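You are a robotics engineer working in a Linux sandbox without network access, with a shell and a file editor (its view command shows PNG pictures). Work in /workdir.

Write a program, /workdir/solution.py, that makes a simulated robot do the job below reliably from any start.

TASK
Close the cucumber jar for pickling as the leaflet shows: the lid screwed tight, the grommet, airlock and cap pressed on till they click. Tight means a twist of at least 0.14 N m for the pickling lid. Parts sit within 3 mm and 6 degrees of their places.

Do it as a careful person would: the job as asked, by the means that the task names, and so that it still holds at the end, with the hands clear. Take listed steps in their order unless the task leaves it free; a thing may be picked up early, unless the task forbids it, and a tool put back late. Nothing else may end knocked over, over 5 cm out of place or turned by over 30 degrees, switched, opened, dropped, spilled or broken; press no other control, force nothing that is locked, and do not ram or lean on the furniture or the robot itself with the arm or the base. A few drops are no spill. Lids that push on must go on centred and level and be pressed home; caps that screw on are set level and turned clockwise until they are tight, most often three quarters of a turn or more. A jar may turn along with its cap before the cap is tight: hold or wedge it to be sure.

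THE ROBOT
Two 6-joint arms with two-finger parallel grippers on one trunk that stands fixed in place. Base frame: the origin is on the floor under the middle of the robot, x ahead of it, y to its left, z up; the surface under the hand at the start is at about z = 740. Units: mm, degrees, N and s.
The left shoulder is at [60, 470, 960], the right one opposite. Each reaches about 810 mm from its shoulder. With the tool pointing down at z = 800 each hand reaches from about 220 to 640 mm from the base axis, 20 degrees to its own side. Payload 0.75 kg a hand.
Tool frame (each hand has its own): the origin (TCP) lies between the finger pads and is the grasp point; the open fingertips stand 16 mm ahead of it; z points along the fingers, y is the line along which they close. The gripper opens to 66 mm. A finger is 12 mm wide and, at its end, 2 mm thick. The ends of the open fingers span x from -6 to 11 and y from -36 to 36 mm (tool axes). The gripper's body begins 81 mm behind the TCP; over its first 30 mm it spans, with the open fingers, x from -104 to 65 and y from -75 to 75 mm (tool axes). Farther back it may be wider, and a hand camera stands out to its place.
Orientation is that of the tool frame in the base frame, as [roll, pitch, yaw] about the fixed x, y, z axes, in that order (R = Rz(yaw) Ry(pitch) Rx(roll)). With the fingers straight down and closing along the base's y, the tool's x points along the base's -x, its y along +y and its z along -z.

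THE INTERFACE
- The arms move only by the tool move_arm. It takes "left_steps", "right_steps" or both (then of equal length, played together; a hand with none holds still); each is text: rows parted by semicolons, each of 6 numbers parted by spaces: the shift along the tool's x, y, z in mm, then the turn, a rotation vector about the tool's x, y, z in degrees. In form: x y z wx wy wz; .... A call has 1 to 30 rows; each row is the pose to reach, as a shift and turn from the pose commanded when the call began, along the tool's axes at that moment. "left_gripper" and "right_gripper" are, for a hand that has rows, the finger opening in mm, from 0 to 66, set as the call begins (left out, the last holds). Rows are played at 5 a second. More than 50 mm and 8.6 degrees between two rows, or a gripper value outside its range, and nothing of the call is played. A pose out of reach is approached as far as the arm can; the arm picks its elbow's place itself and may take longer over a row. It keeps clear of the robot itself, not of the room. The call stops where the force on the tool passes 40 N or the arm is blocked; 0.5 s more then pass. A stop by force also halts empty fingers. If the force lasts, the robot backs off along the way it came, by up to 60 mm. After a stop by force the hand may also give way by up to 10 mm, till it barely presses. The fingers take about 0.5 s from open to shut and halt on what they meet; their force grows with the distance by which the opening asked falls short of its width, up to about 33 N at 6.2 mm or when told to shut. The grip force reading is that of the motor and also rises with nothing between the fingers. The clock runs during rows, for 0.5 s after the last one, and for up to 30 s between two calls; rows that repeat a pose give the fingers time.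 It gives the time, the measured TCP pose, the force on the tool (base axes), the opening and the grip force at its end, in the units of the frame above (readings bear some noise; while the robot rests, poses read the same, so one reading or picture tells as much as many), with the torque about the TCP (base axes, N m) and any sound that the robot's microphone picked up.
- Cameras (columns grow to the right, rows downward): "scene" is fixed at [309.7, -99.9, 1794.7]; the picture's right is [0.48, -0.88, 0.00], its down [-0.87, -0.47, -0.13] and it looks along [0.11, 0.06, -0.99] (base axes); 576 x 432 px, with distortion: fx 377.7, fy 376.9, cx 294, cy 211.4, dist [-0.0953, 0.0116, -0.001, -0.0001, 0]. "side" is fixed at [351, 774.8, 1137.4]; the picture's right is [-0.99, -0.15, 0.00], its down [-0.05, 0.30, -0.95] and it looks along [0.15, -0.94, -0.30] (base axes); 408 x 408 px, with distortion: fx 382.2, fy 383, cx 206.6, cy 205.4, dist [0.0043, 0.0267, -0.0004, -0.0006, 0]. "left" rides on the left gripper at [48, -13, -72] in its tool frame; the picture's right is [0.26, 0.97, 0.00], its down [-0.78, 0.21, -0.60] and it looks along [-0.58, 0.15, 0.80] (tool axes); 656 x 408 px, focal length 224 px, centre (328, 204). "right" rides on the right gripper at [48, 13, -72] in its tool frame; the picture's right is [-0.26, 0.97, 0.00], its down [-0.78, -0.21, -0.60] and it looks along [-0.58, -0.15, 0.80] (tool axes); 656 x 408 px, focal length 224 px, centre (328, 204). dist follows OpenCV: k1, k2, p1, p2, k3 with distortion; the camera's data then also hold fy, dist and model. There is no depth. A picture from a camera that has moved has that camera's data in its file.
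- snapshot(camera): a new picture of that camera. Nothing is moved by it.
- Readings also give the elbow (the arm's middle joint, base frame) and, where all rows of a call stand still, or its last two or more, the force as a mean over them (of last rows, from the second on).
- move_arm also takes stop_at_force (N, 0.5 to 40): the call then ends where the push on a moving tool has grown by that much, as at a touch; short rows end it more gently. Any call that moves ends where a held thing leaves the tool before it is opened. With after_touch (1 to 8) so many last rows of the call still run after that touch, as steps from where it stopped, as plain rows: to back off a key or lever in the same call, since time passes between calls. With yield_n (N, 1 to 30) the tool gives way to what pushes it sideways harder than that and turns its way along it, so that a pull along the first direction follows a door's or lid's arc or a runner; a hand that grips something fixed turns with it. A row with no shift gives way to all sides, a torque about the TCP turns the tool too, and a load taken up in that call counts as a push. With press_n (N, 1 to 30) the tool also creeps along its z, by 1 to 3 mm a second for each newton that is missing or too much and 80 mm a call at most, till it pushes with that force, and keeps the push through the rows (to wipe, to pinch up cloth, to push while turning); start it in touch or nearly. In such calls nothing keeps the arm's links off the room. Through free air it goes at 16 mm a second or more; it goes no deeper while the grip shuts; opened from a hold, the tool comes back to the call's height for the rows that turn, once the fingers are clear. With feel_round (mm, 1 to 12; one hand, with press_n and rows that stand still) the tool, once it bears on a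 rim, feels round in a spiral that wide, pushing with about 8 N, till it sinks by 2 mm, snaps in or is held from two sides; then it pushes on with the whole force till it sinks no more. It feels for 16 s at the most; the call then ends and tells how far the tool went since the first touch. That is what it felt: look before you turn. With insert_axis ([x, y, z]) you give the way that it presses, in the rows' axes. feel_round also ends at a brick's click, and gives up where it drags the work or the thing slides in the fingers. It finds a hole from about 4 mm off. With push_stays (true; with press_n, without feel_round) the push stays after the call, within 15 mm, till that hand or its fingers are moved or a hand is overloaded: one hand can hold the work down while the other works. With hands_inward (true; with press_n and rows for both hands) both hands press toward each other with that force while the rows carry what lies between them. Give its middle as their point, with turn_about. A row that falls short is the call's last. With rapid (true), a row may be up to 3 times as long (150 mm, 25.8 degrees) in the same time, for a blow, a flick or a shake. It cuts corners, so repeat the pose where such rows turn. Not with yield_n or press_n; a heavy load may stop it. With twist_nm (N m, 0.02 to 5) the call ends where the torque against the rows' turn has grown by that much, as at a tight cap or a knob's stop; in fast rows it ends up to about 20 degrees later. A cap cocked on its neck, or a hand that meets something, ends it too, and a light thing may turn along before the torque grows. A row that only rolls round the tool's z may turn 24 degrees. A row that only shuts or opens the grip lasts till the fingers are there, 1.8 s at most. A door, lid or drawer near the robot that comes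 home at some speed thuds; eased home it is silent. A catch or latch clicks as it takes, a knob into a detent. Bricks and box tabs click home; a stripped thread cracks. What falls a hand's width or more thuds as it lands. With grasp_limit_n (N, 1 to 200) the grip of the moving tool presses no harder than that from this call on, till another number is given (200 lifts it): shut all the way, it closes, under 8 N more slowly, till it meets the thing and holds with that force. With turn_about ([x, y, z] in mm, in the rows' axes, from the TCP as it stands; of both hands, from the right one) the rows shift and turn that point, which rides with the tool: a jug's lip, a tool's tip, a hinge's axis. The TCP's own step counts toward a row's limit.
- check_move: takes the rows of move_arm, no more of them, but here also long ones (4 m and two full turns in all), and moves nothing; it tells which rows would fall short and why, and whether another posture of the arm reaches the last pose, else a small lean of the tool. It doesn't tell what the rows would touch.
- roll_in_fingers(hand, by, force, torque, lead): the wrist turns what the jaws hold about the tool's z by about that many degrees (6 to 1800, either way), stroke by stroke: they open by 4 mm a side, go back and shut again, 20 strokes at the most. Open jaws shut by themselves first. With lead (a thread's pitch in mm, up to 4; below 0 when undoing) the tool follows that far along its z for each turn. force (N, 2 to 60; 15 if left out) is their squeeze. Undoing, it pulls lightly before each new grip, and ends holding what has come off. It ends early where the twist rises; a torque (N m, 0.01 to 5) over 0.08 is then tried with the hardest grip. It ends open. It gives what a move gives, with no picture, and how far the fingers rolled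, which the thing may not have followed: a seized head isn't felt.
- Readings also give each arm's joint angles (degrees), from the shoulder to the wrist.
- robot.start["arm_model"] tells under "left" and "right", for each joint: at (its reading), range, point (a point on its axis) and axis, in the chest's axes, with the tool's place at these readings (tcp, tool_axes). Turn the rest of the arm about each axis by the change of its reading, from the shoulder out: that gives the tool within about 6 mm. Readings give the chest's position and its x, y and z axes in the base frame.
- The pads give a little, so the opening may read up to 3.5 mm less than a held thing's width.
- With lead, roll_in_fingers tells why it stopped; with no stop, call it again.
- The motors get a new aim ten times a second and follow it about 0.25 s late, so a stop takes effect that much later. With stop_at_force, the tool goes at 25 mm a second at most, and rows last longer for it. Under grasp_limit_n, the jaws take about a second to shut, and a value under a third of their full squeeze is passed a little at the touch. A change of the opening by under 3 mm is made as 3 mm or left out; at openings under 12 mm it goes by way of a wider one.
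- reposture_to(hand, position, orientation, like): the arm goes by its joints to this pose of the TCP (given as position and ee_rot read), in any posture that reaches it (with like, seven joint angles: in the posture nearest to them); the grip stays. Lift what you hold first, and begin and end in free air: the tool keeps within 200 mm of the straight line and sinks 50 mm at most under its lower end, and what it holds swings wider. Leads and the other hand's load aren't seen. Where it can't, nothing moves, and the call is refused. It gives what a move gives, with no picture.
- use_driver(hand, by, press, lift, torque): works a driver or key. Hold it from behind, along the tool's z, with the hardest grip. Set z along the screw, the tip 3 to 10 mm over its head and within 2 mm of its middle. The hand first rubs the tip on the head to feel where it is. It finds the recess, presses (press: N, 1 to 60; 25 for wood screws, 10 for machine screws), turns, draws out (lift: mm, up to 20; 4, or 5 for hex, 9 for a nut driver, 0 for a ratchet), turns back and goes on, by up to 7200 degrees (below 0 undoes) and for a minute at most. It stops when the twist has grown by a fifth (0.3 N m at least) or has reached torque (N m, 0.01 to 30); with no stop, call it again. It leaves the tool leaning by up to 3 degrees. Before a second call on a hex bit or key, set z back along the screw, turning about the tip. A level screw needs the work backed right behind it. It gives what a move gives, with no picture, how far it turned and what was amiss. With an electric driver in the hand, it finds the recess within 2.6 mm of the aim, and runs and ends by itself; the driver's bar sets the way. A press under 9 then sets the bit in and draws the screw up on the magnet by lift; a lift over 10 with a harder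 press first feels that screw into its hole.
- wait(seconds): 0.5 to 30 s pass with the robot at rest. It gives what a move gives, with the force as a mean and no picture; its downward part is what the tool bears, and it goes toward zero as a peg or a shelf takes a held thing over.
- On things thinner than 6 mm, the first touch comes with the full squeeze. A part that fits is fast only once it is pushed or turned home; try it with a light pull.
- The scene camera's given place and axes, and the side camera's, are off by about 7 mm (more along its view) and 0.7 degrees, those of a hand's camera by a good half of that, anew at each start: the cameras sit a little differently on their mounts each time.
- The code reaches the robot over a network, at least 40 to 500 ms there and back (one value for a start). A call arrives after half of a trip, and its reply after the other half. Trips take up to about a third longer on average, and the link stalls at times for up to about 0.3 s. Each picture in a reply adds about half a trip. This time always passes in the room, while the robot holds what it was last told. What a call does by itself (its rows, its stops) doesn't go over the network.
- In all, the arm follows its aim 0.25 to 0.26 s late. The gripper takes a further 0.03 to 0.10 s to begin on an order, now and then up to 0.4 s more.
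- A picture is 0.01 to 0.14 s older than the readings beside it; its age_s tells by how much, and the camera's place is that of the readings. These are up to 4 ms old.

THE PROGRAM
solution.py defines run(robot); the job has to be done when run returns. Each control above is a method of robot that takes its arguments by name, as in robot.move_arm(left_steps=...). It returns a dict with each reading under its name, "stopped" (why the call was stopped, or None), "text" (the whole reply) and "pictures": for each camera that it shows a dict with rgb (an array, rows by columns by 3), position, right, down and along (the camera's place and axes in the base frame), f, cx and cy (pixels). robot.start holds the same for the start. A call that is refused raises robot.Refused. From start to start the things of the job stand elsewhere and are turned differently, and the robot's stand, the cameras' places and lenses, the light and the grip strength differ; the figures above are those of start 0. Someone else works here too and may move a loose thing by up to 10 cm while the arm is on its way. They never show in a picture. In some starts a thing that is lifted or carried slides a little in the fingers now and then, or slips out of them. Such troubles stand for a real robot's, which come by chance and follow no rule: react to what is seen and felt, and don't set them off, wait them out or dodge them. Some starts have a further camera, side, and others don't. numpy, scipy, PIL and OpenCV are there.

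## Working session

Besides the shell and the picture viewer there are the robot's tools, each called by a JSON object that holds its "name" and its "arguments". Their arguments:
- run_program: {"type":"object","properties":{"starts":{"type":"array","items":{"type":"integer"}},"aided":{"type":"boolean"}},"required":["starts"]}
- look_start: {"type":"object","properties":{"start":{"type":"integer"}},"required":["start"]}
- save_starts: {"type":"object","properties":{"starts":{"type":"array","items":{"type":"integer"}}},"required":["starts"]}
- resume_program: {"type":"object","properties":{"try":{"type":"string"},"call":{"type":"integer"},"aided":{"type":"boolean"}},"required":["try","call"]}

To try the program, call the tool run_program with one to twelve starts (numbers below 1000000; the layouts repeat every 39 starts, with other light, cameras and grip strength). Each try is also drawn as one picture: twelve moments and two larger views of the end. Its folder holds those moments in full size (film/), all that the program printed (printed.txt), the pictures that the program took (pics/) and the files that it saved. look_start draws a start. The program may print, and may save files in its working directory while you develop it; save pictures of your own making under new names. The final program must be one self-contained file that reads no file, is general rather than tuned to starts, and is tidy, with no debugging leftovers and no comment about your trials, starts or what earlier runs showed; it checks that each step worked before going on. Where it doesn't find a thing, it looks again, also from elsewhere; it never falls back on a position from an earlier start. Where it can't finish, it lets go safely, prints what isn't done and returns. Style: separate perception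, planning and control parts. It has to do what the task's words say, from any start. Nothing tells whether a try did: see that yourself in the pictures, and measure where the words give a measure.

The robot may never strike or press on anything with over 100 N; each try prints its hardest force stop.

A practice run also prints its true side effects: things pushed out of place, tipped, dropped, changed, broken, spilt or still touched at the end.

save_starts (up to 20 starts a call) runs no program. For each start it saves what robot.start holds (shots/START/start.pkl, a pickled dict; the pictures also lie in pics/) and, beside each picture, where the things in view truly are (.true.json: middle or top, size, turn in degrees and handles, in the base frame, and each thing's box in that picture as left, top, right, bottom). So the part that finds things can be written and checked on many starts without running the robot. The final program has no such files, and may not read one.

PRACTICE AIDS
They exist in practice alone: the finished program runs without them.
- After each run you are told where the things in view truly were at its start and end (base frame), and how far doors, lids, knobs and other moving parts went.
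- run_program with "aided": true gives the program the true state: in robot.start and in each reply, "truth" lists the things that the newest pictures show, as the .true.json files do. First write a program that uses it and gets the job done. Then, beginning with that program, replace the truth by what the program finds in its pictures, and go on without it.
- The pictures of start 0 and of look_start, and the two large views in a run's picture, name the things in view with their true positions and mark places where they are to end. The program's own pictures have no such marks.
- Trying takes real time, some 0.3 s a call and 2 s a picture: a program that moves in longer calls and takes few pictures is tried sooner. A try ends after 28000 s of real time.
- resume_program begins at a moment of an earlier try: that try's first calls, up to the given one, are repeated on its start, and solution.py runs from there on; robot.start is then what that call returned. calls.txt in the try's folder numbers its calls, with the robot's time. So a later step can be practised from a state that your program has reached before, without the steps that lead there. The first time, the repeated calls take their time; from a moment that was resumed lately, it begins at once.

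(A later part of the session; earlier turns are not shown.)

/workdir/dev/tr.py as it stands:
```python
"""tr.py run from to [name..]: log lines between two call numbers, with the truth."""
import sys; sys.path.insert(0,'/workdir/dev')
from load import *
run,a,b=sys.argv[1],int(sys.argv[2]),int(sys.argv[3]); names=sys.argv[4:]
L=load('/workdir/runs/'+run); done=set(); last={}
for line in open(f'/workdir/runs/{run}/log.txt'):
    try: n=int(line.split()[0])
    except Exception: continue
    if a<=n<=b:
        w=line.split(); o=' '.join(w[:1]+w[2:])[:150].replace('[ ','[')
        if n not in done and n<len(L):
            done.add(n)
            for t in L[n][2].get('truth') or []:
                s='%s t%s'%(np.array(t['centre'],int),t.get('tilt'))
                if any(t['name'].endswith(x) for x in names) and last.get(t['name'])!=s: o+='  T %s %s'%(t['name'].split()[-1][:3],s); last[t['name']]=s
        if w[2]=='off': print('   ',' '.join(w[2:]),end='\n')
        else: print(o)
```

```bash
cd /workdir && ls runs | tail -5 && cat dev/x74.py && grep -n -i -E "heard|CLICKS|sound" runs/043_start74/log.txt | cut -c1-200 | tail -20; cat runs/043_start74/printed.txt | cut -c1-200 | tail -30
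```

```text
040_start77
040_start78
041_start74
042_start74
043_start74
def run(robot):
    r=begin(robot); job,_=restore('040_start74/ck_cap'); r.n=0
    for a in job.body.arms.values(): a.read(robot.start); a.restart()
    job.working='right'; w=job.world
    w.put(Thing(CAP,w.things[LID].foot*LEVEL+1000.5*UP)); w.stack.append(CAP)
    try:
        job.inspect(CAP,True)
        thing=w.things[CAP]; s=job.planner.pressing(thing,'right')
        job.go('right',job.planner.joints(s,thing,25),s.grip.opening); job.slide(s,thing,11); job.feel_down(s,thing,s.pinch,-7.,1.)
        tcp,axes=job.tool(); q=job.arm.q
        job.body.bear('right',[q]*3,20,s.pinch)
        for rad in (1,2.5):
            for a in range(0,360,90):
                if job.clicked(CAP): break
                log('WIGGLE',rad,a); job.body.bear('right',[job.rig.joints('right',tcp+about(2,a+45)[:,0]*rad,axes)]*3,20,s.pinch)
        job.body.relax('right'); job.slide(s,thing,35); log('CLICKS',job.body.clicks)
        if not job.clicked(CAP):
            s=job.reach_for(CAP); job.close_on(s,thing); thing=thing.moved(job.offset(s,thing,s.pinch))
            for h in (3,6,9,12,14): job.step(s,thing,s.pinch,h,height_weight=1.5)
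            job.body.grip('right',None,8)
            job.feel_down(s,thing,s.pinch,1.0,8.0); job.body.relax('right'); job.let_go(s,w.things[CAP],30)
            job.press_home(CAP); log('CLICKS',job.body.clicks)
    except Exception: log('CRASH',_tb.format_exc())
36: 20 799.2 CLICKS 2
82: 46 834.0   mv r 2 p [ 467.4 -106.3 1031.1] F [-0.2  0.  -0.1] tz -0.01 g 52.1 0.1  {'heard': 'thud'}
102:    job.press_home(CAP); log('CLICKS',job.body.clicks)
```

```bash
cd /workdir && cat dev/src/50_job.py
```

```text
# =============================================================================================
# The job
# =============================================================================================

@dataclass(frozen=True)
class Seat:
    """Heights of a part's underside over the table: as it enters, lies loose and is fastened."""
    entry: float
    rest: float
    home: float
    clicks: int = 0            # how many fits have snapped in once this part is in place
    cocked: float = 5.0        # the greatest lean at which it can still be fastened
    drop: float = 0.0          # how far it falls after it is let go

    @property
    def gate(self):
        return self.entry - self.rest - self.drop

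    @property
    def rise(self):
        return self.gate + 22

    def holds(self, thing, fastened):
        """Whether a part's height and lean are right, before or after it is fastened."""
        lean = angle_between(thing.axis, UP)
        highest = self.home + 5 if fastened else self.rest + 4 + lean / 10
        return (self.home - 4 < thing.foot[2] - TABLE_Z < highest
                and lean < (5 if fastened else self.cocked))


SEATS = {PRESS: Seat(165, 122, 122), WEIGHT: Seat(165, 125.5, 125.5), LID: Seat(165, 159, 151.5),
         GROMMET: Seat(186.5, 180.5, 179, 1, 38), AIRLOCK: Seat(196, 177, 176, 2),
         FLOAT: Seat(268, 210, 210, 2, 10, 38), CAP: Seat(268, 261, 260, 3)}
# Shifts of the aim for each try at an opening that a part has missed.
AIMS = np.array([[0, 0, 0], [0, 0, 0], [1.5, 0, 0], [-1.5, 0, 0], [0, 1.5, 0], [0, -1.5, 0]])
PUSHES = (9, 12, 15, 18, 21, 24, 27, 30, 33, 36, 40)
THREAD_PITCH = 6.0
TIGHT = 0.14
SNUG = 0.16                    # a twist as read, beyond what a lid that runs free shows
ATTEMPTS = 6


def tight(twists):
    """Whether the last twists read leave TIGHT or more when the joints' friction is taken off."""
    return twists[-1] > TIGHT + 0.3 or min(twists[-2:]) > TIGHT + 0.1


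class Job(Skills):
    """The leaflet's steps, each one checked and, if need be, done again."""

    def goal(self, shape):
        """The pose in which a part is to be let go."""
        things = self.world.things
        centre = things[LID if LID in self.world.stack else JAR].foot
        if shape is WEIGHT:
            stray = (things[PRESS].foot - centre) * LEVEL
            centre = centre + unit(stray) * max(level_length(stray) - 1, 0)
        return Thing(shape, centre * LEVEL + (TABLE_Z + SEATS[shape].rest + SEATS[shape].drop) * UP)

    def on_table(self, shape):
        return shape in self.world.things and self.world.things[shape].foot[2] < TABLE_Z + 100

    def fetch(self, shape):
        """Gets a part into a hand that can put it in its place, by way of the table if need be."""
        rise = SEATS[shape].rise
        if self.hold and self.planner.headed(self.hold, self.goal(shape), rise).cost > 30:
            self.put_aside()
        for _ in range(5):
            if self.hold:
                return
            if shape not in self.world.things:
                self.find(shape)
            goal = self.goal(shape)
            stance, rest = self.planner.first_leg(self.world.things[shape], goal, rise)
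            self.pick(stance)
            if rest is not goal:
                self.set_down(rest)
        raise Trouble(f"the {shape.name} does not get to the jar")

    def aimed(self, shape):
        """The stance for the part in hand at its goal."""
        stance = self.planner.headed(self.hold, self.goal(shape), SEATS[shape].rise)
        if not np.isfinite(stance.cost):
            raise Trouble(f"the {shape.name} is held in a way that does not reach the jar")
        return stance

    def approach(self, shape):
        """Carries the part in hand to a little over its opening, looking at the jar on the way."""
        rise, stance = SEATS[shape].rise, self.aimed(shape)
        over = self.planner.joints(stance, self.goal(shape), rise)
        view = self.look(self.world.things[self.world.anchor], stance.side, over)
        self.watch_load(view)
        if not self.track(view):
            self.find_jar()
        stance = self.aimed(shape)
        self.go(stance.side, self.planner.joints(stance, self.goal(shape), rise))
        return stance

    def lower(self, stance, goal):
        """Lowers the part in hand toward its goal; tells whether it got there."""
        shape, foot = goal.shape, stance.held.foot
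        lowest = {GROMMET: 2.0, FLOAT: 1.5}.get(shape, -5.0)
        bears = self.feel_down(stance, goal, foot, lowest, SEATS[shape].gate)
        if bears:
            self.body.relax(stance.side)
        if shape is GROMMET:
            return True        # once it is let go, it finds the hole by itself
        self.watch_load(self.view(stance.side))
        height = self.offset(replace(stance, held=self.load), goal, self.load.foot)[2]
        if shape is FLOAT:
            return height < SEATS[shape].gate - 7
        if height < -3.5 and not bears:
            raise Trouble(f"nothing bears the {shape.name} where the jar was")
        return height < 3.5

    def insert(self, shape):
        """Puts the part in hand in its place and lets it go."""
        seat, stance = SEATS[shape], self.approach(shape)
        for aim in AIMS:
            self.slide(stance, self.goal(shape), seat.gate + 6)
            view = self.view(stance.side)
            self.watch_load(view, closely=shape in (GROMMET, AIRLOCK))
            seen = [self.track(view, 1.5, each) for each in (AIRLOCK, LID)
                    if each in self.world.stack]
            if False in seen and not any(seen):
                raise Trouble(f"the jar does not show under the {shape.name}")
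            stance, goal = replace(stance, held=self.load), self.goal(shape).moved(aim)
            if self.lower(stance, goal):
                break
        else:
            raise Trouble(f"the {shape.name} does not go in")
        if shape is AIRLOCK:
            self.shove(shape, stance.held.foot, [push for push in PUSHES if push <= 30])
        self.leave(stance, goal)

    def leave(self, stance, goal):
        """Lets go of a part at its goal; one that has play there is centred first."""
        seat, foot = SEATS[goal.shape], stance.held.foot
        if goal.shape in (PRESS, WEIGHT, FLOAT):
            self.centre(stance, goal, foot, self.offset(stance, goal, foot)[2] + 1)
        thing = goal.moved(self.offset(stance, goal, foot) * LEVEL)
        self.world.stack.append(goal.shape)
        self.let_go(stance, thing, seat.rise + 10)
        self.world.put(thing.moved(-seat.drop * UP))

    def stray(self, shape):
        """Looks at a part in the jar from above; tells how far it is off the jar's middle."""
        world = self.world
        view = self.look(world.things[JAR], opening=WIDE_OPEN, slants=STEEP)
        for each in (shape, JAR):
            fit = world.fit(view, world.things[each], spread_of(2, 0.7))
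            if fit and fit.good:
                world.put(fit.thing)
            elif each is shape:
                raise Trouble(f"the {shape.name} does not show in the jar")
        return level_length(world.things[shape].foot - world.things[JAR].foot)

    def reach_for(self, shape):
        """Brings the open fingers to a part that is in its place; gives their stance."""
        thing, rise = self.world.things[shape], SEATS[shape].rise
        stances = [stance.charged(3 * (stance.side != self.working))
                   for stance in self.planner.stances(thing, rise)]
        stance = stances[np.argmin(costs_of(stances))]
        if not np.isfinite(stance.cost):
            raise Trouble(f"neither hand gets to the {shape.name}")
        over = self.planner.joints(stance, thing, rise)
        if stance.side != self.working:
            self.track(self.look(self.world.things[self.world.anchor], stance.side, over))
        thing = self.world.things[shape]
        self.go(stance.side, self.planner.joints(stance, thing, rise), stance.grip.opening)
        self.slide(stance, thing, 7)
        return stance

    def centre_in_jar(self, shape):
        """Takes the press or the weight again and shifts it until it is in the jar's middle."""
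        for allowed in (1.4, 1.8, 2.2):
            if self.stray(shape) < allowed:
                return
            stance, thing = self.reach_for(shape), self.world.things[shape]
            self.grasp(stance, thing)
            self.world.stack.remove(shape)
            goal = Thing(shape, self.world.things[JAR].foot * LEVEL + thing.foot[2] * UP)
            self.leave(self.hold, goal)
        if self.stray(shape) > 3:
            raise Trouble(f"the {shape.name} stays off the jar's middle")

    def swing(self, stance, lid, creep, angles, push, **options):
        """Turns the lid clockwise through these angles while pushing on it.

        The hand creeps by so much for each degree. Tells the angle reached and if it stopped.
        """
        tcp, axes = replace(stance, heading=stance.heading - angles).tool(lid)
        path = self.rig.joints(stance.side, tcp + np.outer(angles, creep), axes)
        stopped = self.body.bear(stance.side, path, push, stance.pinch, **options)
        return rotvec_of(stance.tool(lid)[1] @ self.tool()[1].T)[2], stopped

    def stroke(self, stance, span, creep, twists):
        """Grips the lid and turns it: briskly while it runs free, then in short, firm steps.

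        Tells the angle, and adds the twist after each of these steps to twists.
        """
        lid, angle, snug = self.world.things[LID], 0.0, twists[-1] > SNUG
        self.slide(stance, lid, 5)
        self.close_on(stance, lid)
        if not snug:
            arc = max(span - 12, 25)
            angles = np.linspace(0, arc, int(arc / 7.5) + 2)[1:]
            angle, stopped = self.swing(stance, lid, creep, angles, 6, twist_nm=TIGHT)
            snug = stopped or self.arm.torque[2] > SNUG
        for _ in range(4):
            if snug and angle < span - 6 and not tight(twists):
                angle, _ = self.swing(stance, lid, creep, angle + np.linspace(3, 11, 4), 14)
                twists.append(self.arm.torque[2])
                snug = twists[-1] > SNUG
        self.body.relax(stance.side)
        self.body.grip(stance.side, stance.grip.opening)
        return angle

    def screw(self):
        """Screws the lid tight, stroke by stroke; the push on it keeps the jar from turning.

        Where the strokes drag the jar along, the next ones lean the other way.
        """
        world, twists, origin = self.world, [0.0], None
        stance, span = self.planner.stroke(world.things[LID], self.working)
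        side, descent = stance.side, -THREAD_PITCH / 360 * UP
        self.go(side, self.planner.joints(stance, world.things[LID], 22), stance.grip.opening)
        for _ in range(int(900 / span) + 3):
            if not any(self.track(self.view(side)) for _ in range(2)):
                raise Trouble("the lid is not where it was")
            origin = origin or world.things[LID]
            drift = (world.things[LID].foot - origin.foot) * LEVEL
            creep = descent - unit(drift) * np.clip(level_length(drift) - 1, 0, 4) / span
            angle = self.stroke(stance, span, creep, twists)
            lid = world.things[LID].moved(angle * descent)
            world.put(lid)
            turned = replace(stance, heading=stance.heading - angle)
            if tight(twists):
                self.slide(turned, lid, 25)
                if lid.foot[2] > TABLE_Z + SEATS[LID].home + 3.5:
                    raise Trouble("the lid jams before it is down")
                print(f"lid: tight, with a twist of {twists[-1]:.2f} N m read at the wrist")
                return
            headings = np.linspace(turned.heading, stance.heading, int(span / 10) + 1)
            back = self.planner.joints(replace(stance, heading=headings), lid, 20)
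            self.body.travel({side: [self.planner.joints(turned, lid, 8), *back]})
        raise Trouble("the lid does not get tight")

    def clicked(self, shape):
        """Whether all fits up to this part were heard to snap in, and none to pop out since."""
        return self.body.clicks >= SEATS[shape].clicks

    def shove(self, shape, point, pushes):
        """Pushes straight down, harder each time, until the part is heard to snap in."""
        q = self.arm.q
        for push in pushes:
            if self.clicked(shape) or self.body.bear(self.working, [q] * 3, push, point):
                break
        self.body.relax(self.working)

    def press_home(self, shape):
        """Presses on a part with the fingertips until it clicks."""
        stance = self.planner.pressing(self.world.things[shape], self.working)
        over = self.planner.joints(stance, self.world.things[shape], 25)
        if stance.side != self.working:
            self.track(self.look(self.world.things[LID], stance.side, over))
        thing = self.world.things[shape]
        self.go(stance.side, self.planner.joints(stance, thing, 25), stance.grip.opening)
        self.slide(stance, thing, 11)
        if not self.feel_down(stance, thing, stance.pinch, -7.0, 1.0):
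            raise Trouble(f"the fingertips do not meet the {shape.name}")
        self.shove(shape, stance.pinch, PUSHES)
        self.slide(stance, thing, 35)

    def unseat(self, shape):
        """Lifts a part a little and sets it back: a fit that has popped only snaps in anew."""
        stance, thing = self.reach_for(shape), self.world.things[shape]
        self.close_on(stance, thing)
        thing = thing.moved(self.offset(stance, thing, stance.pinch))
        for height in (2.5, 3.0, 3.5):
            if self.step(stance, thing, stance.pinch, height, height_weight=1.5)[2] > 2:
                break
        self.feel_down(stance, thing, stance.pinch, 1.0)
        self.body.relax(stance.side)
        self.let_go(stance, self.world.things[shape], SEATS[shape].rise)

    def snap_in(self, shape):
        self.press_home(shape)
        if not self.clicked(shape):
            self.unseat(shape)
            self.press_home(shape)
        if not self.clicked(shape):
            raise Trouble(f"the {shape.name} did not click")

    def inspect(self, shape, fastened):
        """Looks whether a part sits on the jar's axis, at about its height and upright enough."""
        world, seat = self.world, SEATS[shape]
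        view = self.look(world.things[shape], opening=50, slants=STEEP if shape is FLOAT else HIGH)
        if shape is not LID:
            self.track(view, 2)
        guess = Thing(shape, world.things[LID].foot * LEVEL + world.things[shape].foot[2] * UP)
        play = {LID: 3.0, FLOAT: 2.0}.get(shape, 0.7)
        fit = world.fit(view, guess, spread_of(play, 2, 0 if shape is FLOAT else 2))
        if shape is GROMMET and not (fastened or fit and fit.support > 0.8):
            fit = world.fit(view, guess.moved(2 * UP), spread_of(2, 2, 14))
        if shape is FLOAT and not (fit and fit.good):
            fit = world.fit(view.through_mouth(world.things[AIRLOCK]), guess, spread_of(play, 2))
        if not (fit and fit.good):
            raise Trouble(f"the {shape.name} does not show in its place")
        if not seat.holds(fit.thing, fastened):
            raise Trouble(f"the {shape.name} sits askew")
        if shape is LID:
            world.move_stack(Thing(LID, fit.thing.foot))
        else:
            world.put(guess)

    def fasten(self, shape):
        """Does what the leaflet asks once a part is in its place, and checks the outcome."""
        if shape in (PRESS, WEIGHT):
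            self.centre_in_jar(shape)
            return
        self.inspect(shape, fastened=False)
        if shape is LID:
            self.screw()
        elif not self.clicked(shape):
            self.snap_in(AIRLOCK if shape is FLOAT else shape)
        else:
            return
        self.inspect(shape, fastened=True)

    def find_on_jar(self, shape):
        """Looks for a part in and on the jar, from above and aslant; tells whether it is there."""
        world, seat = self.world, SEATS[shape]
        guesses = [Thing(shape, self.goal(shape).foot * LEVEL + (TABLE_Z + height) * UP)
                   for height in sorted({seat.home, seat.rest, seat.entry})]
        world.put(guesses[-1])
        views = [self.look_down(guesses[0]), self.look(guesses[0], slants=ASLANT)]
        world.remove(shape)
        self.track(views[0])
        spreads = [spread_of(1.5, 2, 1.5), spread_of(6, 2, 7), spread_of(2, 2, seat.cocked / 2.5)]
        thing = agreed_pose(views, product(guesses, spreads))
        if thing:
            world.put(thing)
            if seat.holds(thing, fastened=False):
                world.stack.append(shape)
        return bool(thing)

    def recover(self, shape):
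        """Backs off after trouble and finds out where the jar and the part are now.

        A part in hand is set down to be taken anew, unless a moved jar accounts for the trouble.
        """
        self.back_off()
        with suppress(Trouble):
            self.feel()
        stood = self.world.things[JAR].foot
        if not self.on_table(shape):
            self.find_jar()
        if self.hold and level_length(self.world.things[JAR].foot - stood) < 5:
            with suppress(Trouble):
                self.put_aside()
        if self.hold:
            return
        if shape in self.world.stack:
            self.world.stack.remove(shape)
        if self.on_table(shape) or not self.find_on_jar(shape):
            self.find(shape)

    def place(self, shape):
        """One step of the leaflet, taken up again from how things are after any trouble."""
        self.planner.shunned = []
        for attempt in range(ATTEMPTS):
            try:
                if attempt:
                    self.recover(shape)
                if shape not in self.world.stack:
                    self.fetch(shape)
                    self.insert(shape)
                self.fasten(shape)
                return
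            except Trouble as trouble:
                print(f"{shape.name}: {trouble}")
                if self.working:
                    self.planner.shunned.append((self.working, self.arm.q))
        raise Trouble(f"the {shape.name} is not in place after {ATTEMPTS} attempts")

    def take_stock(self):
        """Finds the jar and the parts, looking again for any that the first look has missed."""
        self.survey()
        with suppress(Trouble):
            self.find_jar()
        if JAR not in self.world.things:
            raise Trouble("there is no jar in sight")
        for shape in PARTS:
            with suppress(Trouble):
                if shape not in self.world.things:
                    self.find(shape)

    def withdraw(self):
        """Sets down whatever is held and takes the hands clear."""
        mishaps = Trouble, self.body.robot.Refused
        with suppress(*mishaps):
            self.back_off()
        with suppress(*mishaps):
            if self.hold:
                self.put_aside()
        with suppress(*mishaps):
            self.park()
        if self.hold:
            print(f"The {self.hold.held.shape.name} is still held: it could not be set down.")


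def run(robot):
    job, undone = Job(robot), list(PARTS)
    try:
        job.take_stock()
        while undone:
            job.place(undone[0])
            print(f"{undone.pop(0).name}: in place")
    except (Trouble, robot.Refused) as trouble:
        print(f"Stopped: {trouble}. Not done: {', '.join(shape.name for shape in undone)}.")
    finally:
        job.withdraw()
```

```bash
cd /workdir && cut -c1-170 runs/043_start74/log.txt | sed -n 1,110p; python3 dev/tr.py 043_start74 0 60 grommet cap | cut -c1-150 | head -70
```

```text
  0   0.0 INSPECT
  1 770.9   mv r 2 p [ 472.9 -103.4 1067.5] F [-0.6 -0.7  0.4] tz -0.01 g 49.8 0.0  
  2 770.9     fit p2 lid 0.91/0.39/1.00 d [-0.3 -0.3 -0.6] 0.0 deg foot [ 462.  -115.7  893.1] 
  2 770.9     fit p2 cap 1.00/1.00/1.00 d [ 0.1  0.3 -0.9] 0.1 deg foot [ 462.1 -115.4  999.6] 
  3 774.7   mv r 2 p [ 473.1 -102.6 1055.4] F [-1.2 -0.1 -1.4] tz 0.01 g 16.8 0.0  
  4 776.0   mv r 2 p [ 472.  -103.7 1043.5] F [6.6 5.3 1.5] tz 0.03 g 5.9 0.0  
  5 777.3   mv r 2 p [ 471.4 -103.9 1039.5] F [4.2 2.6 0.5] tz -0.06 g 5.9 0.1  
  5 777.3     off [ 0.  -0.6  4.4]
  6 778.5   mv r 2 p [ 471.9 -103.4 1039.7] F [3.8 4.4 2. ] tz -0.05 g 5.9 0.0  
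  6 778.5     off [ 0.6 -0.   4.6]
  7 779.7   mv r 2 p [ 471.4 -102.9 1033.7] F [5.2 4.6 2. ] tz -0.03 g 5.9 0.2  
  7 779.7     off [ 0.   0.4 -1.4]
  8 780.9   mv r 2 p [ 471.3 -102.9 1033.7] F [5.2 5.6 4.3] tz 0.05 g 5.9 0.3  
  8 780.9     off [ 0.   0.5 -1.4]
  9 782.1   mv r 2 p [ 471.2 -103.  1033.7] F [5.9 4.8 4.7] tz -0.01 g 5.9 0.4  
  9 782.1     off [ 0.   0.5 -1.4]
 10 783.7   mv r 4 p [ 471.4 -103.1 1033. ] F [ 2.   1.3 22.6] tz -0.02 g 5.9 0.3  
 10 783.7 WIGGLE 1 0
 11 785.3   mv r 4 p [ 471.9 -102.8 1032.9] F [ 2.7  2.  24.2] tz -0.03 g 5.9 0.3  
 11 785.3 WIGGLE 1 90
 12 786.9   mv r 4 p [ 471.7 -102.9 1032.9] F [ 3.4  2.6 25.4] tz 0.05 g 5.9 0.3  
 12 786.9 WIGGLE 1 180
 13 788.5   mv r 4 p [ 471.4 -103.2 1033.1] F [ 6.4  3.8 25.8] tz 0.01 g 5.9 0.3  
 13 788.5 WIGGLE 1 270
 14 790.0   mv r 4 p [ 471.8 -103.1 1032.9] F [ 2.4  1.2 26.2] tz -0.01 g 5.9 0.1  
 14 790.0 WIGGLE 2.5 0
 15 791.6   mv r 4 p [ 472.1 -103.1 1032.8] F [-2.  -3.6 22. ] tz 0.03 g 5.9 0.1  
 15 791.6 WIGGLE 2.5 90
 16 793.2   mv r 4 p [ 471.4 -103.1 1032.9] F [ 4.8  3.5 24.9] tz 0.05 g 5.9 0.4  
 16 793.2 WIGGLE 2.5 180
 17 794.8   mv r 4 p [ 469.1 -105.6 1033.2] F [-2.6 -0.4 21.8] tz 0.01 g 5.9 0.4  
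 17 794.8 WIGGLE 2.5 270
 18 796.4   mv r 4 p [ 471.5 -103.3 1032.9] F [-0.1  1.1 21.3] tz 0.01 g 5.9 0.2  
 19 797.9   mv r 3 p [ 471.2 -103.3 1033.7] F [-0.9 -0.6  1.3] tz 0.02 g 5.9 0.4  
 20 799.2   mv r 3 p [ 471.2 -104.  1068.8] F [-5.2 -5.4 -2.6] tz 0.0 g 5.9 0.0  
 20 799.2 CLICKS 2
 21 800.8   mv r 3 p [ 469.7 -104.3 1051.5] F [4.  3.9 1.5] tz -0.03 g 51.5 0.1  
 22 802.4   mv r 3 p [ 468.2 -105.7 1031.4] F [5.3 5.2 2.2] tz -0.03 g 51.5 0.1  
 23 803.6   mv r 2 p [ 468.7 -107.1 1027.4] F [4.6 4.3 1.9] tz 0.08 g 51.5 0.1  
 23 803.6     off [ 0.3 -0.9  1.7]
 24 804.7   mv r 2 p [ 467.8 -105.9 1025.2] F [4.  4.5 1.2] tz -0.04 g 51.5 0.1  
 24 804.7     off [-0.7  0.3 -0.5]
 25 807.2   mv r 4 p [ 467.8 -106.  1023.3] F [4.6 4.6 1.1] tz -0.08 g 39.3 8.2  
 26 808.4   mv r 2 p [ 467.1 -106.4 1023.3] F [ 1.2  1.1 -1.5] tz 0.01 g 39.3 8.6  
 26 808.4     off [-0.7 -0.5 -0. ]
 27 809.6   mv r 2 p [ 467.8 -106.1 1030.2] F [ 1.   1.8 -1.2] tz 0.0 g 39.3 8.0  
 27 809.6     off [0.2 0.  6.9]
 28 810.8   mv r 2 p [ 468.  -107.2 1031.5] F [ 2.4  2.9 -0.4] tz -0.01 g 39.3 8.3  
 28 810.8     off [ 0.4 -1.2  8.2]
 29 812.0   mv r 2 p [ 467.2 -106.5 1033.9] F [-0.7 -0.6 -2.1] tz -0.01 g 39.3 8.3  
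 29 812.0     off [-0.4 -0.3 10.6]
 30 813.3   mv r 2 p [ 467.9 -106.  1037.3] F [ 1.7  2.4 -0.8] tz -0.01 g 39.3 8.7  
 30 813.3     off [ 0.5  0.2 14. ]
 31 815.7   mv r 8 p [ 468.1 -106.3 1038.4] F [ 2.2  2.1 -0.8] tz 0.03 g 39.3 8.5  
 32 816.9   mv r 2 p [ 468.5 -105.8 1038.1] F [4.2 4.8 1.1] tz -0.05 g 39.3 8.6  
 32 816.9     off [ 1.1  0.5 14.9]
 33 818.1   mv r 2 p [ 466.1 -105.6 1034.6] F [5.7 6.2 2.1] tz -0.03 g 39.3 8.6  
 33 818.1     off [-1.4  0.7 11.3]
 34 819.3   mv r 2 p [ 467.2 -107.2 1034.7] F [2.6 3.5 0.6] tz -0.01 g 39.3 8.8  
 34 819.3     off [-0.2 -1.  11.4]
 35 820.5   mv r 2 p [ 468.2 -106.9 1032.8] F [4.8 5.2 1.2] tz -0.03 g 39.3 8.8  
 35 820.5     off [ 0.8 -0.6  9.6]
 36 821.7   mv r 2 p [ 467.6 -107.3 1031.4] F [5.  3.6 1.4] tz -0.03 g 39.3 8.5  
 36 821.7     off [ 0.2 -1.1  8.1]
 37 822.9   mv r 2 p [ 466.4 -105.9 1031.6] F [ 2.7  3.3 -0.1] tz -0.04 g 39.3 8.6  
 37 822.9     off [-1.   0.5  8.4]
 38 824.1   mv r 2 p [ 466.5 -106.1 1031.9] F [3.3 2.7 0.3] tz 0.03 g 39.3 8.1  
 38 824.1     off [-0.9  0.3  8.7]
 39 825.3   mv r 2 p [ 467.9 -106.8 1031.2] F [3.1 4.2 0.6] tz 0.04 g 39.3 8.3  
 39 825.3     off [ 0.6 -0.5  8. ]
 40 826.5   mv r 2 p [ 468.2 -106.8 1031.2] F [4.5 3.6 2.9] tz -0.01 g 39.3 8.5  
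 40 826.5     off [ 0.9 -0.5  8. ]
 41 827.7   mv r 2 p [ 468.1 -107.3 1031.2] F [2.8 3.4 0.3] tz -0.04 g 39.3 7.9  
 41 827.7     off [ 0.8 -0.9  8. ]
 42 828.9   mv r 2 p [ 466.9 -106.9 1031.1] F [2.9 2.  0.1] tz -0.02 g 39.3 8.3  
 42 828.9     off [-0.5 -0.5  7.9]
 43 830.1   mv r 2 p [ 467.6 -106.2 1031. ] F [4.2 3.5 4.1] tz -0.04 g 39.3 9.0  
 43 830.1     off [0.3 0.3 7.8]
 44 831.3   mv r 2 p [ 467.6 -106.2 1030.9] F [3.7 3.  6. ] tz -0.04 g 39.3 8.6  
 44 831.3     off [0.4 0.4 7.7]
 45 832.6   mv r 3 p [ 467.1 -106.7 1030.9] F [-2.4 -0.8 -1.7] tz 0.01 g 39.3 8.7  
 46 834.0   mv r 2 p [ 467.4 -106.3 1031.1] F [-0.2  0.  -0.1] tz -0.01 g 52.1 0.1  {'heard': 'thud'}
 47 835.4   mv r 3 p [ 469.9 -108.6 1054.9] F [-4.4 -4.5 -2.3] tz -0.03 g 52.1 0.0  
 47 835.4 PRESS_HOME
 48 837.3   mv r 2 p [ 471.2 -106.  1064. ] F [-4.4 -4.5 -4.2] tz -0.01 g 37.3 0.0  
 49 838.8   mv r 2 p [ 471.6 -104.4 1044.6] F [5.8 4.5 2.2] tz 0.05 g 13.2 0.1  
 50 840.0   mv r 2 p [ 470.9 -103.6 1044.2] F [5.4 5.2 2.5] tz -0.05 g 5.0 0.0  
 50 840.0     off [-0.3 -0.1  9.1]
 51 841.2   mv r 2 p [ 471.3 -102.7 1042.4] F [3.7 2.8 2.6] tz -0.04 g 5.0 0.1  
 51 841.2     off [0.2 0.8 7.3]
 52 842.4   mv r 2 p [ 471.  -102.9 1038.8] F [3.7 3.  1. ] tz 0.02 g 5.0 0.0  
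 52 842.4     off [-0.2  0.6  3.7]
 53 843.6   mv r 2 p [ 470.3 -103.3 1032.1] F [4.  3.6 1.3] tz 0.0 g 5.0 0.0  
 53 843.6     off [-1.   0.1 -3. ]
 54 844.8   mv r 2 p [ 471.6 -103.4 1032.1] F [4.1 3.3 2.1] tz 0.02 g 5.0 0.0  
 54 844.8     off [ 0.4 -0.  -3. ]
 55 846.1   mv r 2 p [ 471.4 -103.6 1024.5] F [5.9 5.9 1.5] tz 0.0 g 5.0 0.0  
 55 846.1     off [  0.1  -0.3 -10.6]
 55 846.1 TROUBLE the fingertips do not meet the cap
 55 846.1 CRASH Traceback (most recent call last):
  File "solution.py", line 2520, in run
    job.press_home(CAP); log('CLICKS',job.body.clicks)
    ~~~~~~~~~~~~~~^^^^^
  File "solution.py", line 2425, in g
    r=f(*a,**k)
  File "solution.py", line 2247, in press_home
    raise Trouble(f"the fingertips do not meet the {shape.name}")
<run_path>.Trouble: the fingertips do not meet the cap

0 INSPECT  T gro [ 470 -116  928] t0  T cap [ 470 -116 1007] t0
1 mv r 2 p [472.9 -103.4 1067.5] F [-0.6 -0.7 0.4] tz -0.01 g 49.8 0.0
2 fit p2 lid 0.91/0.39/1.00 d [-0.3 -0.3 -0.6] 0.0 deg foot [462. -115.7 893.1]
2 fit p2 cap 1.00/1.00/1.00 d [0.1 0.3 -0.9] 0.1 deg foot [462.1 -115.4 999.6]
3 mv r 2 p [473.1 -102.6 1055.4] F [-1.2 -0.1 -1.4] tz 0.01 g 16.8 0.0
4 mv r 2 p [472. -103.7 1043.5] F [6.6 5.3 1.5] tz 0.03 g 5.9 0.0
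5 mv r 2 p [471.4 -103.9 1039.5] F [4.2 2.6 0.5] tz -0.06 g 5.9 0.1
    off [ 0. -0.6 4.4]
6 mv r 2 p [471.9 -103.4 1039.7] F [3.8 4.4 2. ] tz -0.05 g 5.9 0.0
    off [ 0.6 -0. 4.6]
7 mv r 2 p [471.4 -102.9 1033.7] F [5.2 4.6 2. ] tz -0.03 g 5.9 0.2
    off [ 0. 0.4 -1.4]
8 mv r 2 p [471.3 -102.9 1033.7] F [5.2 5.6 4.3] tz 0.05 g 5.9 0.3  T cap [ 470 -116 1006] t0
    off [ 0. 0.5 -1.4]
9 mv r 2 p [471.2 -103. 1033.7] F [5.9 4.8 4.7] tz -0.01 g 5.9 0.4
    off [ 0. 0.5 -1.4]
10 mv r 4 p [471.4 -103.1 1033. ] F [2. 1.3 22.6] tz -0.02 g 5.9 0.3  T gro [ 470 -117  928] t0  T cap [ 470 -117 1006] t0
10 WIGGLE 1 0
11 mv r 4 p [471.9 -102.8 1032.9] F [2.7 2. 24.2] tz -0.03 g 5.9 0.3  T gro [ 470 -116  928] t0  T cap [ 470 -116 1006] t0
11 WIGGLE 1 90
12 mv r 4 p [471.7 -102.9 1032.9] F [3.4 2.6 25.4] tz 0.05 g 5.9 0.3  T cap [ 470 -117 1006] t0
12 WIGGLE 1 180
13 mv r 4 p [471.4 -103.2 1033.1] F [6.4 3.8 25.8] tz 0.01 g 5.9 0.3  T gro [ 470 -117  928] t0
13 WIGGLE 1 270
14 mv r 4 p [471.8 -103.1 1032.9] F [2.4 1.2 26.2] tz -0.01 g 5.9 0.1
14 WIGGLE 2.5 0
15 mv r 4 p [472.1 -103.1 1032.8] F [-2. -3.6 22. ] tz 0.03 g 5.9 0.1  T gro [ 470 -116  928] t0  T cap [ 470 -116 1006] t0
15 WIGGLE 2.5 90
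16 mv r 4 p [471.4 -103.1 1032.9] F [4.8 3.5 24.9] tz 0.05 g 5.9 0.4  T gro [ 470 -117  928] t0  T cap [ 470 -117 1006] t0
16 WIGGLE 2.5 180
17 mv r 4 p [469.1 -105.6 1033.2] F [-2.6 -0.4 21.8] tz 0.01 g 5.9 0.4  T gro [ 470 -117  928] t2  T cap [ 468 -119 1007] t2
17 WIGGLE 2.5 270
18 mv r 4 p [471.5 -103.3 1032.9] F [-0.1 1.1 21.3] tz 0.01 g 5.9 0.2  T gro [ 470 -117  928] t0  T cap [ 470 -117 1006] t0
19 mv r 3 p [471.2 -103.3 1033.7] F [-0.9 -0.6 1.3] tz 0.02 g 5.9 0.4
20 mv r 3 p [471.2 -104. 1068.8] F [-5.2 -5.4 -2.6] tz 0.0 g 5.9 0.0  T gro [ 470 -116  928] t0  T cap [ 470 -116 1007] t0
20 CLICKS 2
21 mv r 3 p [469.7 -104.3 1051.5] F [4. 3.9 1.5] tz -0.03 g 51.5 0.1
22 mv r 3 p [468.2 -105.7 1031.4] F [5.3 5.2 2.2] tz -0.03 g 51.5 0.1
23 mv r 2 p [468.7 -107.1 1027.4] F [4.6 4.3 1.9] tz 0.08 g 51.5 0.1
    off [ 0.3 -0.9 1.7]
24 mv r 2 p [467.8 -105.9 1025.2] F [4. 4.5 1.2] tz -0.04 g 51.5 0.1
    off [-0.7 0.3 -0.5]
25 mv r 4 p [467.8 -106. 1023.3] F [4.6 4.6 1.1] tz -0.08 g 39.3 8.2  T gro [ 471 -116  928] t1  T cap [ 470 -116 1007] t1
26 mv r 2 p [467.1 -106.4 1023.3] F [1.2 1.1 -1.5] tz 0.01 g 39.3 8.6  T gro [ 470 -116  928] t1  T cap [ 469 -116 1007] t1
    off [-0.7 -0.5 -0. ]
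27 mv r 2 p [467.8 -106.1 1030.2] F [1. 1.8 -1.2] tz 0.0 g 39.3 8.0  T gro [ 472 -115  935] t1  T cap [ 470 -116 1014] t1
    off [0.2 0. 6.9]
28 mv r 2 p [468. -107.2 1031.5] F [2.4 2.9 -0.4] tz -0.01 g 39.3 8.3  T gro [ 472 -117  936] t1  T cap [ 470 -117 1015] t1
    off [ 0.4 -1.2 8.2]
29 mv r 2 p [467.2 -106.5 1033.9] F [-0.7 -0.6 -2.1] tz -0.01 g 39.3 8.3  T gro [ 472 -116  938] t1  T cap [ 470 -116 1017] t1
    off [-0.4 -0.3 10.6]
30 mv r 2 p [467.9 -106. 1037.3] F [1.7 2.4 -0.8] tz -0.01 g 39.3 8.7  T gro [ 473 -115  942] t2  T cap [ 471 -116 1021] t2
    off [ 0.5 0.2 14. ]
31 mv r 8 p [468.1 -106.3 1038.4] F [2.2 2.1 -0.8] tz 0.03 g 39.3 8.5  T gro [ 473 -115  943] t2
32 mv r 2 p [468.5 -105.8 1038.1] F [4.2 4.8 1.1] tz -0.05 g 39.3 8.6  T gro [ 474 -114  942] t2  T cap [ 471 -115 1021] t2
    off [ 1.1 0.5 14.9]
33 mv r 2 p [466.1 -105.6 1034.6] F [5.7 6.2 2.1] tz -0.03 g 39.3 8.6  T gro [ 471 -114  939] t2  T cap [ 469 -115 1018] t2
    off [-1.4 0.7 11.3]
34 mv r 2 p [467.2 -107.2 1034.7] F [2.6 3.5 0.6] tz -0.01 g 39.3 8.8  T gro [ 473 -116  939] t2  T cap [ 470 -117 1018] t2
    off [-0.2 -1. 11.4]
35 mv r 2 p [468.2 -106.9 1032.8] F [4.8 5.2 1.2] tz -0.03 g 39.3 8.8  T gro [ 474 -115  937] t2  T cap [ 471 -116 1016] t2
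    off [ 0.8 -0.6 9.6]
36 mv r 2 p [467.6 -107.3 1031.4] F [5. 3.6 1.4] tz -0.03 g 39.3 8.5  T gro [ 473 -116  936] t2  T cap [ 470 -117 1015] t2
    off [ 0.2 -1.1 8.1]
37 mv r 2 p [466.4 -105.9 1031.6] F [2.7 3.3 -0.1] tz -0.04 g 39.3 8.6  T gro [ 472 -114  936] t2  T cap [ 469 -115 1015] t2
    off [-1. 0.5 8.4]
38 mv r 2 p [466.5 -106.1 1031.9] F [3.3 2.7 0.3] tz 0.03 g 39.3 8.1
    off [-0.9 0.3 8.7]
39 mv r 2 p [467.9 -106.8 1031.2] F [3.1 4.2 0.6] tz 0.04 g 39.3 8.3  T gro [ 474 -115  936] t2  T cap [ 471 -116 1014] t3
    off [ 0.6 -0.5 8. ]
```

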